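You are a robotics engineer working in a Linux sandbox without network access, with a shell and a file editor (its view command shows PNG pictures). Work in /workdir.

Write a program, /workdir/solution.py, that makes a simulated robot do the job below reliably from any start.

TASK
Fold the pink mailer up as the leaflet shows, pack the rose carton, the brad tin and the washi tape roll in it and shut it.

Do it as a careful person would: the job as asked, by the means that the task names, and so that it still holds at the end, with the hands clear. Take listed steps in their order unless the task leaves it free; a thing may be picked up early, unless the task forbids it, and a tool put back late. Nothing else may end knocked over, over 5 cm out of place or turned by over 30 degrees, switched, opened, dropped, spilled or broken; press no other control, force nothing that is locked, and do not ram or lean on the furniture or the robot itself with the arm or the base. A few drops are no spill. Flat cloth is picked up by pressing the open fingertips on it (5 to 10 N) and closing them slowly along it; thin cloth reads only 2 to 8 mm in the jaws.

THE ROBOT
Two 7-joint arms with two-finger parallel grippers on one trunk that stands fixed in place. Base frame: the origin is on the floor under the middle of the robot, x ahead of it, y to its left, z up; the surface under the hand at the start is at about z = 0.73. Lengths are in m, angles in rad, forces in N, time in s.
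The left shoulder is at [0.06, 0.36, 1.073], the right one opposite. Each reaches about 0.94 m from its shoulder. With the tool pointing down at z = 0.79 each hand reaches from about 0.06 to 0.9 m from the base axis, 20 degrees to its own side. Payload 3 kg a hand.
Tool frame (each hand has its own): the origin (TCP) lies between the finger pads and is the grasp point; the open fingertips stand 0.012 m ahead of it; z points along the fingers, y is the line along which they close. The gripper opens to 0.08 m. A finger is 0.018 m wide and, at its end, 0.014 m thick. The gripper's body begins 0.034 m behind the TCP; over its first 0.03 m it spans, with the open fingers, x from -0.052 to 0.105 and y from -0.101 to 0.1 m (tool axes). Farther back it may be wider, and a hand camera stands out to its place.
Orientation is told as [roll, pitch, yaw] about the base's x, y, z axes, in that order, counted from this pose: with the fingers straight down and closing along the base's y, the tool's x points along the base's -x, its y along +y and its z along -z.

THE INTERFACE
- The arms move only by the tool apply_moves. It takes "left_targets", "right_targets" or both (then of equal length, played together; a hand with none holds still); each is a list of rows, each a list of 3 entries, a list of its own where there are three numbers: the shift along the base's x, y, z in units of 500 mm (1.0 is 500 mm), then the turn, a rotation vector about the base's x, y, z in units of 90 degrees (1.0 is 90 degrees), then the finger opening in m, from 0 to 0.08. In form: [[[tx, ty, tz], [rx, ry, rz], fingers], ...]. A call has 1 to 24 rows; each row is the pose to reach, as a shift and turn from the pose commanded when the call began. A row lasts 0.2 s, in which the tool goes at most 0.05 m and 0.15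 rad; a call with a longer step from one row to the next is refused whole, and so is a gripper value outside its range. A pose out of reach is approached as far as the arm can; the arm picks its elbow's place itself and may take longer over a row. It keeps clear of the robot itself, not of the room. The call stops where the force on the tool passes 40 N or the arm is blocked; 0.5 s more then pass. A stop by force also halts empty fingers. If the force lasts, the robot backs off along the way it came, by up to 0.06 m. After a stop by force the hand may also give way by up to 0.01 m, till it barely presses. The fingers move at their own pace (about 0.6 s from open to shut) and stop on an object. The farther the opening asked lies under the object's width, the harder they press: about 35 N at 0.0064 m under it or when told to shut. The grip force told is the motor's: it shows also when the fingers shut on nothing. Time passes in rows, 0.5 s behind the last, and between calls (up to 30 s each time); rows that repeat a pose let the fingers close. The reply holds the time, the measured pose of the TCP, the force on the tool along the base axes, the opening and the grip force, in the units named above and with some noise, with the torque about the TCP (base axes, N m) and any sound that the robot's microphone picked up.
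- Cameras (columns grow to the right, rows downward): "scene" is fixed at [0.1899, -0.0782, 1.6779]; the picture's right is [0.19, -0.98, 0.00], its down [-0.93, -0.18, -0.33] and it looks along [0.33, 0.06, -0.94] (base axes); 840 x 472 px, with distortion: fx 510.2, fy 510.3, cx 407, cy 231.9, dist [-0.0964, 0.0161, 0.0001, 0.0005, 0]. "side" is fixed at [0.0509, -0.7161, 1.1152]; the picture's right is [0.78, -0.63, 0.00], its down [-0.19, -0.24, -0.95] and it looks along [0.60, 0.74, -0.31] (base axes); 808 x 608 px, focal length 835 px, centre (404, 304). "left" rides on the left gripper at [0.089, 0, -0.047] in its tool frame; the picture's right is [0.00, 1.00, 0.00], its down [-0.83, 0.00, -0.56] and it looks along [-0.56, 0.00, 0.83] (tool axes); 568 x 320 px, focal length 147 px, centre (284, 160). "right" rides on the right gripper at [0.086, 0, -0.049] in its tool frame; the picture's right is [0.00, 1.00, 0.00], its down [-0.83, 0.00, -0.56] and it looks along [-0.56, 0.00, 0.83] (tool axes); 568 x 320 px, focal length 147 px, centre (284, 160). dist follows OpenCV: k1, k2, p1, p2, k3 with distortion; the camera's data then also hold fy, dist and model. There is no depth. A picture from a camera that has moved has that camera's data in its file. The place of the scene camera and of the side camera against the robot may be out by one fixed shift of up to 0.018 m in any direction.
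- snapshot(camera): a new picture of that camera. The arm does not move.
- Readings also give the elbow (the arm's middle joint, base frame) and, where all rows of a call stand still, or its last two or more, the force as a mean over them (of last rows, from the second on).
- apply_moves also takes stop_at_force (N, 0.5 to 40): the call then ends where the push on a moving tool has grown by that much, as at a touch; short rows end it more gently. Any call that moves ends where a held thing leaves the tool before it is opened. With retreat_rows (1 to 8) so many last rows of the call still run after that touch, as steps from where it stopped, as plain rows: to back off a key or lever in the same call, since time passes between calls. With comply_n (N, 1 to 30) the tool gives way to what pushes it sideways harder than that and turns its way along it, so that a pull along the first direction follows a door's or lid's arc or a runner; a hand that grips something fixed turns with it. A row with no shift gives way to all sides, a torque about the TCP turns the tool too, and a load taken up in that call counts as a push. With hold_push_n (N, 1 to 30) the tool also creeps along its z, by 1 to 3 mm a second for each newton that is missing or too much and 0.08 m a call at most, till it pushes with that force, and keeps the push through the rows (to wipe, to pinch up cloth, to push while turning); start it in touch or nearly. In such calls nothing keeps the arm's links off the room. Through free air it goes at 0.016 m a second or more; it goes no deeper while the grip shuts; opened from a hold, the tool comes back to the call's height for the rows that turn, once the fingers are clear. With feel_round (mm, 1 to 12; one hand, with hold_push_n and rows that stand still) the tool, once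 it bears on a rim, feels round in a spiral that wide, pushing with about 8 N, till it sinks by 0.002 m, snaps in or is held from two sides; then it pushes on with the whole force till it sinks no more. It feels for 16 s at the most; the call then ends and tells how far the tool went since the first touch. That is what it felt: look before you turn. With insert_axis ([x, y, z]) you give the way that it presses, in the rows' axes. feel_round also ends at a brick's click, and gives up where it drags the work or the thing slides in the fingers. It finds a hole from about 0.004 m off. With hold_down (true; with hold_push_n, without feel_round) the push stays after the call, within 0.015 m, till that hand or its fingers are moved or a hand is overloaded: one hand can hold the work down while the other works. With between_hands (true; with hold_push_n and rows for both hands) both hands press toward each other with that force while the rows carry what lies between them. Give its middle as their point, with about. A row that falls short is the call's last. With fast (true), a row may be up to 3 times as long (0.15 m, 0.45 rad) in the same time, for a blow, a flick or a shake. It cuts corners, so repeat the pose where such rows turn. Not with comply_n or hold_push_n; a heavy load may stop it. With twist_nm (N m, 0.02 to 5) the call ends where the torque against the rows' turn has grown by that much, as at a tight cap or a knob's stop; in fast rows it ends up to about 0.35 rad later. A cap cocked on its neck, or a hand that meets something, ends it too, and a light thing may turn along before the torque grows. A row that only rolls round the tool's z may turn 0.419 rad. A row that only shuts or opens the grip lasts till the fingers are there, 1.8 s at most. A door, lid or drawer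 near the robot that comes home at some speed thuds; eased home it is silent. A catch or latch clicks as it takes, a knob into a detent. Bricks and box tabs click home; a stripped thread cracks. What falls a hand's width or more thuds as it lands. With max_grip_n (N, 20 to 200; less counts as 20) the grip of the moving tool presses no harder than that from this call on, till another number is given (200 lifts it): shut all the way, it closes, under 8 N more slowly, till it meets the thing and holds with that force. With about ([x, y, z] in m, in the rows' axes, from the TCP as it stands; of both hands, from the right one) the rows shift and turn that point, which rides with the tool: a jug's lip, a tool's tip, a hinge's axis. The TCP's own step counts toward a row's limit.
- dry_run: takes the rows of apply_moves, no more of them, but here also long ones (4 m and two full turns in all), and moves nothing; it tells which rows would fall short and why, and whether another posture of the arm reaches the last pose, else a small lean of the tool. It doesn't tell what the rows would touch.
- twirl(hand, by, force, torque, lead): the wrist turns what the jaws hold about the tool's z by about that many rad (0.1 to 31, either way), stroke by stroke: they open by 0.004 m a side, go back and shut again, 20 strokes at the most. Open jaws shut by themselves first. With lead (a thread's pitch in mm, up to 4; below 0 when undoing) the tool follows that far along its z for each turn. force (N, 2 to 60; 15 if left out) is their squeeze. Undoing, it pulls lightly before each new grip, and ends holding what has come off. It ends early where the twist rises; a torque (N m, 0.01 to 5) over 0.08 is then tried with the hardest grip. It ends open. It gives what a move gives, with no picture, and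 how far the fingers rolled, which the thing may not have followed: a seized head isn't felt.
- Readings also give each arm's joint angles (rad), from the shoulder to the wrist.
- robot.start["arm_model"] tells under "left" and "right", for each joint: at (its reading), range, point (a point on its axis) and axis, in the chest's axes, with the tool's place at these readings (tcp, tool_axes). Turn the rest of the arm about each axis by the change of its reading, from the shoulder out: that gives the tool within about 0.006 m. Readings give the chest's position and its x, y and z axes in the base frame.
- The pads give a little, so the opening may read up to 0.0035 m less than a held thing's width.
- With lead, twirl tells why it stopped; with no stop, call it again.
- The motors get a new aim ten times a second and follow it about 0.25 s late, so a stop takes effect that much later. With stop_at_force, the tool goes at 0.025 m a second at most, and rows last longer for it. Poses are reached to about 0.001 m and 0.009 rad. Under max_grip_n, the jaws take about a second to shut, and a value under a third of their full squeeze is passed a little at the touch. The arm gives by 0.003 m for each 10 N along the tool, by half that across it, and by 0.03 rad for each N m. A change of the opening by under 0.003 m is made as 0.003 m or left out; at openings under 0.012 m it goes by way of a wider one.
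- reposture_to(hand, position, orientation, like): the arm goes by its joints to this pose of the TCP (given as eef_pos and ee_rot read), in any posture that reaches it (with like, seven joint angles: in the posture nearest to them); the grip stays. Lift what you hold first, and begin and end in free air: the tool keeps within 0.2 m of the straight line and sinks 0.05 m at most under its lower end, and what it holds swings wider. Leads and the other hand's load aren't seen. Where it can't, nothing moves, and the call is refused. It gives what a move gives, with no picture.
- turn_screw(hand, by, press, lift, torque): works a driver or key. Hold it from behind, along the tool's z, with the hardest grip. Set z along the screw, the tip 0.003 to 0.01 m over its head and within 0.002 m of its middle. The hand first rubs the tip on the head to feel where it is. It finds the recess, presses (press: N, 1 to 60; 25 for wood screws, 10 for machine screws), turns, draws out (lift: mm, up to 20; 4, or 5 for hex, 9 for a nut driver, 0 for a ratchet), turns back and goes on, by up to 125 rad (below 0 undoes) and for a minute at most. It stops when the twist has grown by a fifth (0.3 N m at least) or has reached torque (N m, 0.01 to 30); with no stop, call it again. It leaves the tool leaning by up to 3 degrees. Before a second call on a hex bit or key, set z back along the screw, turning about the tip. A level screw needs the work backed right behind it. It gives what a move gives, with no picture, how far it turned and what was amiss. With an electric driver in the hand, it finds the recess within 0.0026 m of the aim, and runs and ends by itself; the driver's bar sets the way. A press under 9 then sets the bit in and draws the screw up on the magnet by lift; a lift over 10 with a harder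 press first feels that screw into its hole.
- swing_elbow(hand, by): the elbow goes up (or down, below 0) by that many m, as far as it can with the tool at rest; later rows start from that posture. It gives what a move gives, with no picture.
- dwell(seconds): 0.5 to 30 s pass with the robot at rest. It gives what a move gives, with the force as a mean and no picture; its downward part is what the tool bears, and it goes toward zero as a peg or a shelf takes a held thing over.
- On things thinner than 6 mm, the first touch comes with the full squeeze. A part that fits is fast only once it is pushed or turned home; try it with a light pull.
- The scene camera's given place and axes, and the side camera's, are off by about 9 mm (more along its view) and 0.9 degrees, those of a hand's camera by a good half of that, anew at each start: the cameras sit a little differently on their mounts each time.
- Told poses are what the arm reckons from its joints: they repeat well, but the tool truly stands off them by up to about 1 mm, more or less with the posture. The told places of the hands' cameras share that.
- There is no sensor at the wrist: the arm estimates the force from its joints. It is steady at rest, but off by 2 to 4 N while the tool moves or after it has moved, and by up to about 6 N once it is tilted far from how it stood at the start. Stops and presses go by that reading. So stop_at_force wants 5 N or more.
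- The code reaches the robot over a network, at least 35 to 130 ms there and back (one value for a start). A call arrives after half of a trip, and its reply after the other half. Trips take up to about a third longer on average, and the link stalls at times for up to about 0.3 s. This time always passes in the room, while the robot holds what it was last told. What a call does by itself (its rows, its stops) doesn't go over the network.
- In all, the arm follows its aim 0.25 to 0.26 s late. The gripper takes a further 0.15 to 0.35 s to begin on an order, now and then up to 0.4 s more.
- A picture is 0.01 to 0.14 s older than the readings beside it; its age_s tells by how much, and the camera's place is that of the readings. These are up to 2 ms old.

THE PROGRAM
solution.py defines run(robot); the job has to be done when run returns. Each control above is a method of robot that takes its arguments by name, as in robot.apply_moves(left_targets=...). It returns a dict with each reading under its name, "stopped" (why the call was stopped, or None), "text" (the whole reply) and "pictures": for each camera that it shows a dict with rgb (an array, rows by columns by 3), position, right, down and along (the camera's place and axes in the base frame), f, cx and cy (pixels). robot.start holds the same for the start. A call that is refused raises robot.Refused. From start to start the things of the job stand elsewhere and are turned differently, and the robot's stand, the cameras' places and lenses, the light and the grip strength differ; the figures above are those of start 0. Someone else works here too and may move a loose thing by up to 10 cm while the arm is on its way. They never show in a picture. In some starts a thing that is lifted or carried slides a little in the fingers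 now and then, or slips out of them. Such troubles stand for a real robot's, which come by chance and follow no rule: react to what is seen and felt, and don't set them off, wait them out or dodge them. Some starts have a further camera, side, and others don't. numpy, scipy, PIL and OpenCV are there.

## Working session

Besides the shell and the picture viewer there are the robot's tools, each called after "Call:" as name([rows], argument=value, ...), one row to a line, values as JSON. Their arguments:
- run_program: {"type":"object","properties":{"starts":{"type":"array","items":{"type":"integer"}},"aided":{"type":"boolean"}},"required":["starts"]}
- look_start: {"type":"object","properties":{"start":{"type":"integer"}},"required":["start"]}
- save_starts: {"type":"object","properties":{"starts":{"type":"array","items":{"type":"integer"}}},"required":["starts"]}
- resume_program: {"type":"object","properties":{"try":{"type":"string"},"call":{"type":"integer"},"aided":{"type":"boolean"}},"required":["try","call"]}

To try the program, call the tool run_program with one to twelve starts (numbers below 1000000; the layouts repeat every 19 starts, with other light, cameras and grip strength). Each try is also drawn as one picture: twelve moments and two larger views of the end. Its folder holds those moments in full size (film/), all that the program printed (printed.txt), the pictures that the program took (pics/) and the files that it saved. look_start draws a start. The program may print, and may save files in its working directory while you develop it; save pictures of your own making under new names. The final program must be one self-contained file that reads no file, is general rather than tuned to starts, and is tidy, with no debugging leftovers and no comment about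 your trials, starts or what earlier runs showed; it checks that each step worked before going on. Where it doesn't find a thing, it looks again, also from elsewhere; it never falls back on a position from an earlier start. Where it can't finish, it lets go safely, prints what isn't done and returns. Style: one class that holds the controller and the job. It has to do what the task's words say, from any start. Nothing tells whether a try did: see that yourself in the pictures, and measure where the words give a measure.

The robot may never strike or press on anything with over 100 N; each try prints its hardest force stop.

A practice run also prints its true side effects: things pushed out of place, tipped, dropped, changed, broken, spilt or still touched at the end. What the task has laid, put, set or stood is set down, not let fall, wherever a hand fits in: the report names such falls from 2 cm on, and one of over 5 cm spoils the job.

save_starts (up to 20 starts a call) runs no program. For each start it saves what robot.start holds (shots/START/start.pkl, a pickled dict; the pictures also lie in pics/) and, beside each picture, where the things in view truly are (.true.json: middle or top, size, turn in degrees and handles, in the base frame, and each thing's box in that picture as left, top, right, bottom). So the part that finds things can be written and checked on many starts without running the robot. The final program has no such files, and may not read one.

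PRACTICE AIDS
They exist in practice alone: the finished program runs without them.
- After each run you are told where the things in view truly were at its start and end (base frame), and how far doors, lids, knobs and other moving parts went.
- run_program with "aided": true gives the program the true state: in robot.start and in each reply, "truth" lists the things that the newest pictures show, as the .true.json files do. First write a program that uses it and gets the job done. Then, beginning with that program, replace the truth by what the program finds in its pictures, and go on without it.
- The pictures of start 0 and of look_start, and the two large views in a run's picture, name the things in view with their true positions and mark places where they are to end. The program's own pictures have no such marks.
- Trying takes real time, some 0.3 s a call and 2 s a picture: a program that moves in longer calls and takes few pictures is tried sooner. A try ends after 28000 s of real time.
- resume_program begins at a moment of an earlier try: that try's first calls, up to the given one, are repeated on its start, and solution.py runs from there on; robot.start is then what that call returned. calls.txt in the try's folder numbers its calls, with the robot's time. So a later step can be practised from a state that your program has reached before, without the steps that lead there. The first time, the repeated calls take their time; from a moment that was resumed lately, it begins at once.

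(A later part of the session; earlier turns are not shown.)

```bash
cd /workdir && ls -la . dev
```

```text
.:
total 88
drwxr-xr-x  8 agent agent  4096 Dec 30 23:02 .
drwxr-xr-x 22 root  root   4096 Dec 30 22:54 ..
drwxr-xr-x  2 agent agent  4096 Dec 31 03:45 dev
drwxr-xr-x  2 agent agent  4096 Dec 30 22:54 pics
drwxr-xr-x 50 agent agent  4096 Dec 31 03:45 runs
drwxr-xr-x 21 agent agent  4096 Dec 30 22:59 shots
-rw-r--r--  1 agent agent 41866 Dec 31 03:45 solution.py
drwxr-xr-x  3 agent agent  4096 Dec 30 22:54 start0
drwxr-xr-x  2 agent agent  4096 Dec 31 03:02 v

dev:
total 228
drwxr-xr-x 2 agent agent  4096 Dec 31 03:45 .
drwxr-xr-x 8 agent agent  4096 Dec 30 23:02 ..
-rw-r--r-- 1 agent agent  1408 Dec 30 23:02 e1.py
-rw-r--r-- 1 agent agent  1304 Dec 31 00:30 e10.py
-rw-r--r-- 1 agent agent   122 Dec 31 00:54 e11.py
-rw-r--r-- 1 agent agent  1261 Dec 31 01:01 e12.py
-rw-r--r-- 1 agent agent  1585 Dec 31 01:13 e13.py
-rw-r--r-- 1 agent agent  2947 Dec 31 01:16 e14.py
-rw-r--r-- 1 agent agent   441 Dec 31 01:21 e15.py
-rw-r--r-- 1 agent agent  1003 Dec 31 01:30 e16.py
-rw-r--r-- 1 agent agent   269 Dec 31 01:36 e17.py
-rw-r--r-- 1 agent agent   599 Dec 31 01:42 e18.py
-rw-r--r-- 1 agent agent   433 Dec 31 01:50 e19.py
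-rw-r--r-- 1 agent agent  1231 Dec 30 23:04 e2.py
-rw-r--r-- 1 agent agent   381 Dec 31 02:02 e20.py
-rw-r--r-- 1 agent agent   322 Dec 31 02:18 e21.py
-rw-r--r-- 1 agent agent   349 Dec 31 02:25 e22.py
-rw-r--r-- 1 agent agent   104 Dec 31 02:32 e23.py
-rw-r--r-- 1 agent agent   100 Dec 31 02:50 e24.py
-rw-r--r-- 1 agent agent    58 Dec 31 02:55 e25.py
-rw-r--r-- 1 agent agent    48 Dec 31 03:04 e26.py
-rw-r--r-- 1 agent agent   233 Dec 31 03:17 e27.py
-rw-r--r-- 1 agent agent    58 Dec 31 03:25 e28.py
-rw-r--r-- 1 agent agent  2257 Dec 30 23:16 e3.py
-rw-r--r-- 1 agent agent  2528 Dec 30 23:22 e4.py
-rw-r--r-- 1 agent agent   702 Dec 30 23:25 e5.py
-rw-r--r-- 1 agent agent  3292 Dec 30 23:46 e6.py
-rw-r--r-- 1 agent agent  1221 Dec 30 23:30 e7.py
-rw-r--r-- 1 agent agent  1266 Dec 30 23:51 e8.py
-rw-r--r-- 1 agent agent    48 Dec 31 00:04 e9.py
-rw-r--r-- 1 agent agent   897 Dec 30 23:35 fit2.py
-rw-r--r-- 1 agent agent  1420 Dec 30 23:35 fitcoll.py
-rw-r--r-- 1 agent agent  1669 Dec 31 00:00 geo.py
-rw-r--r-- 1 agent agent  3971 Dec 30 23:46 kin.py
-rw-r--r-- 1 agent agent  7392 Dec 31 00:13 lib.py
-rw-r--r-- 1 agent agent   514 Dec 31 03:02 m.py
-rwxr-xr-x 1 agent agent   147 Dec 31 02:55 mk.sh
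-rw-r--r-- 1 agent agent  5051 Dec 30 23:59 model.py
-rw-r--r-- 1 agent agent   840 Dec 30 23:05 rect.py
-rw-r--r-- 1 agent agent  8121 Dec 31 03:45 shut.py
-rw-r--r-- 1 agent agent 20786 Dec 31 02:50 stages.py
-rw-r--r-- 1 agent agent   683 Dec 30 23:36 t1.py
-rw-r--r-- 1 agent agent  1044 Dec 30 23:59 t2.py
-rw-r--r-- 1 agent agent  1029 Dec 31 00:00 t3.py
-rw-r--r-- 1 agent agent  1077 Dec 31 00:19 t4.py
-rw-r--r-- 1 agent agent  1395 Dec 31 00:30 t5.py
-rw-r--r-- 1 agent agent   545 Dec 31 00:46 t6.py
-rw-r--r-- 1 agent agent   586 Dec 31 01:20 t7.py
-rw-r--r-- 1 agent agent   745 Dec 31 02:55 t8.py
```

```bash
cd /workdir && cat dev/kin.py dev/lib.py dev/geo.py dev/mk.sh
```

```text
import numpy as np, pickle
from scipy.spatial.transform import Rotation as Rot
R0 = np.diag([-1., 1., -1.])
def rod(a, t):
    K = np.array([[0, -a[2], a[1]], [a[2], 0, -a[0]], [-a[1], a[0], 0]]); return np.eye(3) + np.sin(t) * K + (1 - np.cos(t)) * K @ K
def rx(a): return rod((1, 0, 0), np.radians(a))
def ry(a): return rod((0, 1, 0), np.radians(a))
def rz(a): return rod((0, 0, 1), np.radians(a))
class Arm:
    def __init__(s, m, chest=(0, 0, 1.0731)):
        s.at = np.array(m['at']); s.lim = np.array(m['range']); s.pt = np.array(m['point']) + chest; s.ax = np.array(m['axis']); s.ax /= np.linalg.norm(s.ax, axis=1)[:, None]
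        s.tcp = np.array(m['tcp']) + chest; s.R = Rot.from_matrix(np.array(m['tool_axes']).T).as_matrix()
    def fk(s, q):
        R = np.eye(3); t = np.zeros(3); P = []; A = []
        for i in range(7):
            P.append(R @ s.pt[i] + t); A.append(R @ s.ax[i]); Q = rod(s.ax[i], q[i] - s.at[i]); t = t + R @ (s.pt[i] - Q @ s.pt[i]); R = R @ Q
        return R @ s.tcp + t, R @ s.R, np.array(P), np.array(A)
    def ik(s, p, R, q, it=30, lock3=None):
        q = q.copy()
        for _ in range(it):
            c, Q, P, A = s.fk(q); e = np.r_[p - c, .3 * Rot.from_matrix(R @ Q.T).as_rotvec()]
            if np.linalg.norm(e) < 2e-4: break
            J = np.vstack([np.cross(A, c - P).T, .3 * A.T])
            if lock3 is not None: J[:, 2] = 0; q[2] = lock3
            d = J.T @ np.linalg.solve(J @ J.T + 1e-4 * np.eye(6), e); q += d * min(1, .4 / np.abs(d).max())
        return q, np.linalg.norm(e)
    def follow(s, q, p1, R1, n=8, **kw):
        p0, Q0, _, _ = s.fk(q); w = Rot.from_matrix(R1 @ Q0.T).as_rotvec()
        for k in range(1, n + 1): q, e = s.ik(p0 + (p1 - p0) * k / n, Rot.from_rotvec(w * k / n).as_matrix() @ Q0, q, **kw)
        return q, e
st = pickle.load(open('/workdir/shots/0/start.pkl', 'rb'))
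ARM = {h: Arm(st['arm_model'][h]) for h in ('left', 'right')}
SH = {'left': np.array([.06, .36, 1.073]), 'right': np.array([.06, -.36, 1.073])}
def swivel(h, q):
    c, R, P, A = ARM[h].fk(q); u = P[5] - SH[h]; u /= np.linalg.norm(u); up = np.array([0, 0, 1.]) - u * u[2]; up /= np.linalg.norm(up)
    out = np.cross(up, u) * (1 if h == 'left' else -1); e = P[3] - SH[h]
    return np.degrees(np.arctan2(e @ out, e @ up))
def solve(h, p, R, sw, q=None):
    """IK with the elbow swung out by sw degrees"""
    a = ARM[h]
    if q is None:
        q = np.array([.1, .4, -.0, 2.2, 0, .6, 0.]); c, Q, _, _ = a.fk(q); w = Rot.from_matrix(R @ Q.T).as_rotvec()
        s0 = swivel(h, q)
        for k in range(1, 9): q, e = solve(h, c + (p - c) * k / 8, Rot.from_rotvec(w * k / 8).as_matrix() @ Q, s0 + (sw - s0) * min(1, k / 4), q)
        q[6] = (q[6] + 3.93) % (2 * np.pi) - 3.93
        return q, e
    q = q.copy()
    for _ in range(25):
        c, Q, P, A = a.fk(q); s0 = swivel(h, q); e = np.r_[p - c, .3 * Rot.from_matrix(R @ Q.T).as_rotvec(), .003 * (sw - s0)]
        if np.linalg.norm(e) < 3e-4: break
        J = np.vstack([np.cross(A, c - P).T, .3 * A.T, [.003 * (swivel(h, q + 1e-4 * np.eye(7)[i]) - s0) / 1e-4 if i < 4 else 0 for i in range(7)]])
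        d = J.T @ np.linalg.solve(J @ J.T + 1e-4 * np.eye(7), e); q += d * min(1, .3 / np.abs(d).max())
    return q, np.linalg.norm(e)
def margin(h, q): return np.minimum(q - ARM[h].lim[:, 0], ARM[h].lim[:, 1] - q)
def segd(a, b, c, d):
    t = np.linspace(0, 1, 12)[:, None]; P = a + (b - a) * t; u = d - c; s = np.clip((P - c) @ u / (u @ u + 1e-12), 0, 1)[:, None]; return np.linalg.norm(P - c - s * u, axis=1).min()
def caps(h, q):
    c, R, P, A = ARM[h].fk(np.array(q)); sg = -1 if h == 'left' else 1; W = P[5]; n = A[5] * sg; f = A[4] * sg; z = R[:, 2]; J = c - .208 * z
    return [(W + .085 * n, W + .06 * n - .22 * f, .05), (W, W + .04 * n, .055), (J - .02 * z, J + .07 * z, .05), (W, J, .05), (W - .22 * f, P[3], .065)]
def armgap(ql, qr): return min(segd(a, b, c, d) - r - s for a, b, r in caps('left', ql) for c, d, s in caps('right', qr))
import numpy as np, cv2, json, pickle, time
from scipy.spatial.transform import Rotation as Rot
np.set_printoptions(precision=4, suppress=True, linewidth=200)
R0 = np.diag([-1., 1., -1.])
def rx(a): return Rot.from_euler('x', a, degrees=True).as_matrix()
def ry(a): return Rot.from_euler('y', a, degrees=True).as_matrix()
def rz(a): return Rot.from_euler('z', a, degrees=True).as_matrix()
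def V(*a): return np.array(a, float)
HANDS = ('left', 'right'); ARM = {}
class Lib:
    def __init__(s, robot):
        s.r = robot; s.last = robot.start; s.cmd = {}; s.T = {}; s.n = 0
        for h in HANDS:
            p, R = s.pose(h); s.cmd[h] = [p, R, s.last[h + '_opening']]
        s.take(robot.start)
        if 'arm_model' in robot.start: ARM.update({h: Arm(robot.start['arm_model'][h]) for h in HANDS})
        else: ARM.update({h: Arm(m) for h, m in pickle.load(open('/workdir/shots/0/start.pkl', 'rb'))['arm_model'].items()})
    def take(s, rep):
        if 'left_eef_pos' in rep: s.last = rep
        t = rep.get('truth')
        if t:
            if isinstance(t, dict):
                for v in t.values():
                    if isinstance(v, dict): v = v.get('things', [])
                    if isinstance(v, list):
                        for x in v: s.T[x['name']] = x
            else:
                for x in t: s.T[x['name']] = x
        return rep
    def pose(s, h):
        return np.array(s.last[h + '_eef_pos'], float), Rot.from_euler('xyz', s.last[h + '_ee_rot']).as_matrix() @ R0
    def force(s, h): return np.array(s.last[h + '_ft_force'])
    def sync(s, h): s.cmd[h][0], s.cmd[h][1] = s.pose(h)
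    def snap(s, cam):
        rep = s.take(s.r.snapshot(camera=cam)); return rep['pictures'][cam]
    def path(s, step=0.045, astep=0.14, **kw):
        """left=/right= lists of (p,R,opening) keyframes of equal length"""
        keys = {h: kw.pop(h) for h in HANDS if h in kw}
        cur = {h: list(s.cmd[h]) for h in keys}; rows = {h: [] for h in keys}
        for i in range(len(next(iter(keys.values())))):
            n = 1; tgt = {}
            for h in keys:
                k = keys[h][i]; k = [cur[h][j] if k[j] is None else k[j] for j in range(3)]; tgt[h] = k
                n = max(n, int(np.ceil(np.linalg.norm(k[0] - cur[h][0]) / step)), int(np.ceil(Rot.from_matrix(k[1] @ cur[h][1].T).magnitude() / astep)))
            for h in keys:
                k = tgt[h]; w = Rot.from_matrix(k[1] @ cur[h][1].T).as_rotvec()
                for j in range(1, n + 1):
                    rows[h].append([cur[h][0] + (k[0] - cur[h][0]) * j / n, Rot.from_rotvec(w * j / n).as_matrix() @ cur[h][1], k[2]])
                cur[h] = k
        N = len(next(iter(rows.values()))); nc = int(np.ceil(N / 24)); a = 0
        for c in range(nc):
            b = int(round(N * (c + 1) / nc)); args = dict(kw)
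            for h in keys:
                p0, Q0, _ = s.cmd[h]
                args[h + '_targets'] = [[((p - p0) / .5).tolist(), (Rot.from_matrix(R @ Q0.T).as_rotvec() / (np.pi / 2)).tolist(), float(np.clip(o, 0, .08))] for p, R, o in rows[h][a:b]]
            rep = s.take(s.r.apply_moves(**args)); s.n += 1
            for h in keys: s.cmd[h] = list(rows[h][b - 1])
            a = b
            if rep['stopped']:
                print('   STOP', rep['stopped'])
                for h in keys: s.sync(h)
                break
            if any(np.linalg.norm(s.pose(h)[0] - s.cmd[h][0]) > .014 for h in keys):
                print('   SHORT'); s.tail(rep); s.show('   ', keys); print([s.last[h + '_joint angles'] for h in keys])
                raise SystemError('short')
        return rep
    def go(s, h, p=None, R=None, o=None, **kw): return s.path(**{h: [(p, R, o)]}, **kw)
    def show(s, tag, hs=HANDS):
        for h in hs:
            p, R = s.pose(h); e = (p - s.cmd[h][0]) * 1000
            print('%s t=%.1f %s p=%s err=%s aerr=%.1f F=%s o=%.4f' % (tag, s.last['clock'], h[0], p, np.round(e, 1), np.degrees(Rot.from_matrix(R @ s.cmd[h][1].T).magnitude()), np.round(s.force(h), 1), s.last[h + '_opening']))
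    def boxpose(s):
        m = s.T['pink mailer']; s.B = rz(m['yaw']); s.c = V(m['centre'][0], m['centre'][1], 0.73)
    def P(s, x, y, z): return s.c + s.B @ V(x, y, z) / 1000
    def angles(s, tag=''):
        print(tag, 'ANG', {n[12:].replace('right ', 'R').replace('left ', 'L'): t['now'] for n, t in s.T.items() if 'now' in t}, {k: s.T['pink mailer'][k] for k in ('centre', 'yaw', 'tilt')})
    def press(s, h, n=8, rows=6, **kw):
        o = s.cmd[h][2]
        rep = s.take(s.r.apply_moves(**{h + '_targets': [[[0, 0, 0], [0, 0, 0], o]] * rows}, hold_push_n=n, **kw))
        if rep['stopped']: print('   STOP', rep['stopped'])
        return rep
    def tail(s, rep): print('      ', [l for l in rep['text'].split('\n') if not l.startswith(('left', 'right', 'chest', 'clock'))])
    def tcp(s, pt, R, off): return s.P(*pt) - R @ V(*off) / 1000
    def ang(s, tag, cams, *names):
        for c in cams: s.snap(c)
        m = s.T['pink mailer']
        print(tag, 't=%.0f' % s.last['clock'], {n: s.T.get('pink mailer ' + n, {}).get('now') for n in names}, m['centre'], m['yaw'], m['tilt'])
    def hold(s, h, pt, R, o, n=10, off=(0, 0, 12)):
        s.path(**{h: [(s.tcp(V(*pt) + V(0, 0, 110), R, off), R, o), (s.tcp(V(*pt) + V(0, 0, 12), R, off), R, o)]})
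        s.go(h, s.tcp(V(*pt) + V(0, 0, 2), R, off), step=.004)
        s.press(h, n, 10, hold_down=True); s.sync(h)
def sind(a): return np.sin(np.radians(a))
def cosd(a): return np.cos(np.radians(a))
def hold2(s, h, pt, R, o, n=14, off=(0, 0, 12)):
    """position-based hold: steps down till the force is n"""
    s.path(**{h: [(s.tcp(V(*pt) + V(0, 0, 110), R, off), R, o), (s.tcp(V(*pt) + V(0, 0, 12), R, off), R, o)]})
    s.go(h, s.tcp(V(*pt) + V(0, 0, 2), R, off), step=.004); f0 = s.force(h)
    for d in np.arange(0, 8, 1.):
        s.go(h, s.tcp(V(*pt) - V(0, 0, d), R, off), step=.001); f = s.force(h) - f0
        if f[2] > n: break
    print('hold', h, d, np.round(f @ s.B, 1), np.round((s.pose(h)[0] - s.cmd[h][0]) @ s.B * 1000, 1))
Lib.hold2 = hold2
def chain(L, A):
    """tip (outward, up), last panel's angle of a chain hinged at (0, 1.5)"""
    p = V(0, 1.5); t = 0
    for l, a in zip(L, A): t += a; p = p + l * V(cosd(t), sind(t))
    return p, t
def edge_pt(L, A, tilt, slide, pre):
    """finger's leading lower edge (outward, up) for a chain at angles A"""
    p, t = chain(L, A); c = p + 1.5 * V(sind(t), -cosd(t)); b = max(t, 90 - tilt)
    return c - slide * V(cosd(b), sind(b)) - pre * V(cosd(t), sind(t))

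def post(s, h, p, R, sw=45, o=None):
    q, e = solve(h, p, R, sw)
    rep = s.take(s.r.reposture_to(hand=h, position=p.tolist(), orientation=Rot.from_matrix(R @ R0).as_euler('xyz').tolist(), like=q.tolist())); s.sync(h)
    print('post', h, np.round(q, 2), np.round(s.last[h + '_joint angles'], 2), 'err %.4f' % np.linalg.norm(s.cmd[h][0] - p), rep['stopped'] or '', 't=%.0f' % s.last['clock'])
    s.go(h, p, R, o)
Lib.post = post
def sw(s): return [round(swivel(h, np.array(s.last[h + '_joint angles']))) for h in HANDS]
Lib.sw = sw
def stroke(s, h, key, a0, a1, d=3): return s.path(**{h: [key(a) for a in np.linspace(a0, a1, int(abs(a1 - a0) / d) + 2)[1:]]})
def resumed(robot):
    robot.start.update({k: v for k, v in robot.dwell(seconds=.5).items() if k != 'pictures'}); s = Lib(robot); s.snap('scene'); s.snap('left'); s.boxpose(); return s
def mir(P, sx=1, sy=1): return [(x * sx, y * sy) for x, y in P]
EAR = [(80, 53.5), (125, 54), (125, 87.5), (102, 102.5), (80, 102.5)]
WING = [(72, 108), (85, 112), (97, 120), (107, 132), (114, 150), (114, 182), (72, 198)]
PAN = {'base': (None, None, None, [(-83.2, -51.5), (83.2, -51.5), (83.2, 51.5), (-83.2, 51.5)]),
       'front': ('base', (0, -51.5), (0, -1), [(-80, -51.5), (-80, -104), (80, -104), (80, -51.5)]),
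       'back': ('base', (0, 51.5), (0, 1), [(-80, 51.5), (-80, 104.4), (80, 104.4), (80, 51.5)]),
       'lid': ('back', (0, 104.4), (0, 1), [(-72, 104.4), (-72, 204), (72, 204), (72, 104.4)]),
       'tuck': ('lid', (0, 204), (0, 1), [(-69, 204), (-69, 232), (-63, 245), (-50, 250), (50, 250), (63, 245), (69, 232), (69, 204)])}
for n, g in (('L', -1), ('R', 1)):
    PAN['fear' + n] = ('front', (80 * g, 0), (g, 0), mir(EAR, g, -1)); PAN['bear' + n] = ('back', (80 * g, 0), (g, 0), mir(EAR, g))
    PAN['wing' + n] = ('lid', (72 * g, 0), (g, 0), mir(WING, g))
    PAN['outer' + n] = ('base', (83.2 * g, 0), (g, 0), mir([(83.2, -50), (136.2, -50), (136.2, 50), (83.2, 50)], g))
    PAN['top' + n] = ('outer' + n, (136.2 * g, 0), (g, 0), mir([(136.2, -49), (143, -48), (143, 48), (136.2, 49)], g))
    PAN['inner' + n] = ('top' + n, (143 * g, 0), (g, 0), mir([(143, -47.5), (194, -45.5), (194, -8), (197, -8), (197, 8), (194, 8), (194, 45.5), (143, 47.5)], g))
def frames(A):
    F = {}
    for n, (par, o, d, _) in PAN.items():
        if par is None: F[n] = (np.eye(3), np.zeros(3)); continue
        Q = rod(np.cross(V(*d, 0), V(0, 0, 1)), np.radians(A.get(n, 0))); p = V(*o, 1.5); R, t = F[par]; F[n] = (R @ Q, t + R @ (p - Q @ p))
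    return F
#!/bin/bash
cd /workdir; (grep -v '^st = pickle\|^ARM = ' dev/kin.py; cat dev/lib.py dev/geo.py dev/stages.py dev/shut.py dev/$1.py) > solution.py
```

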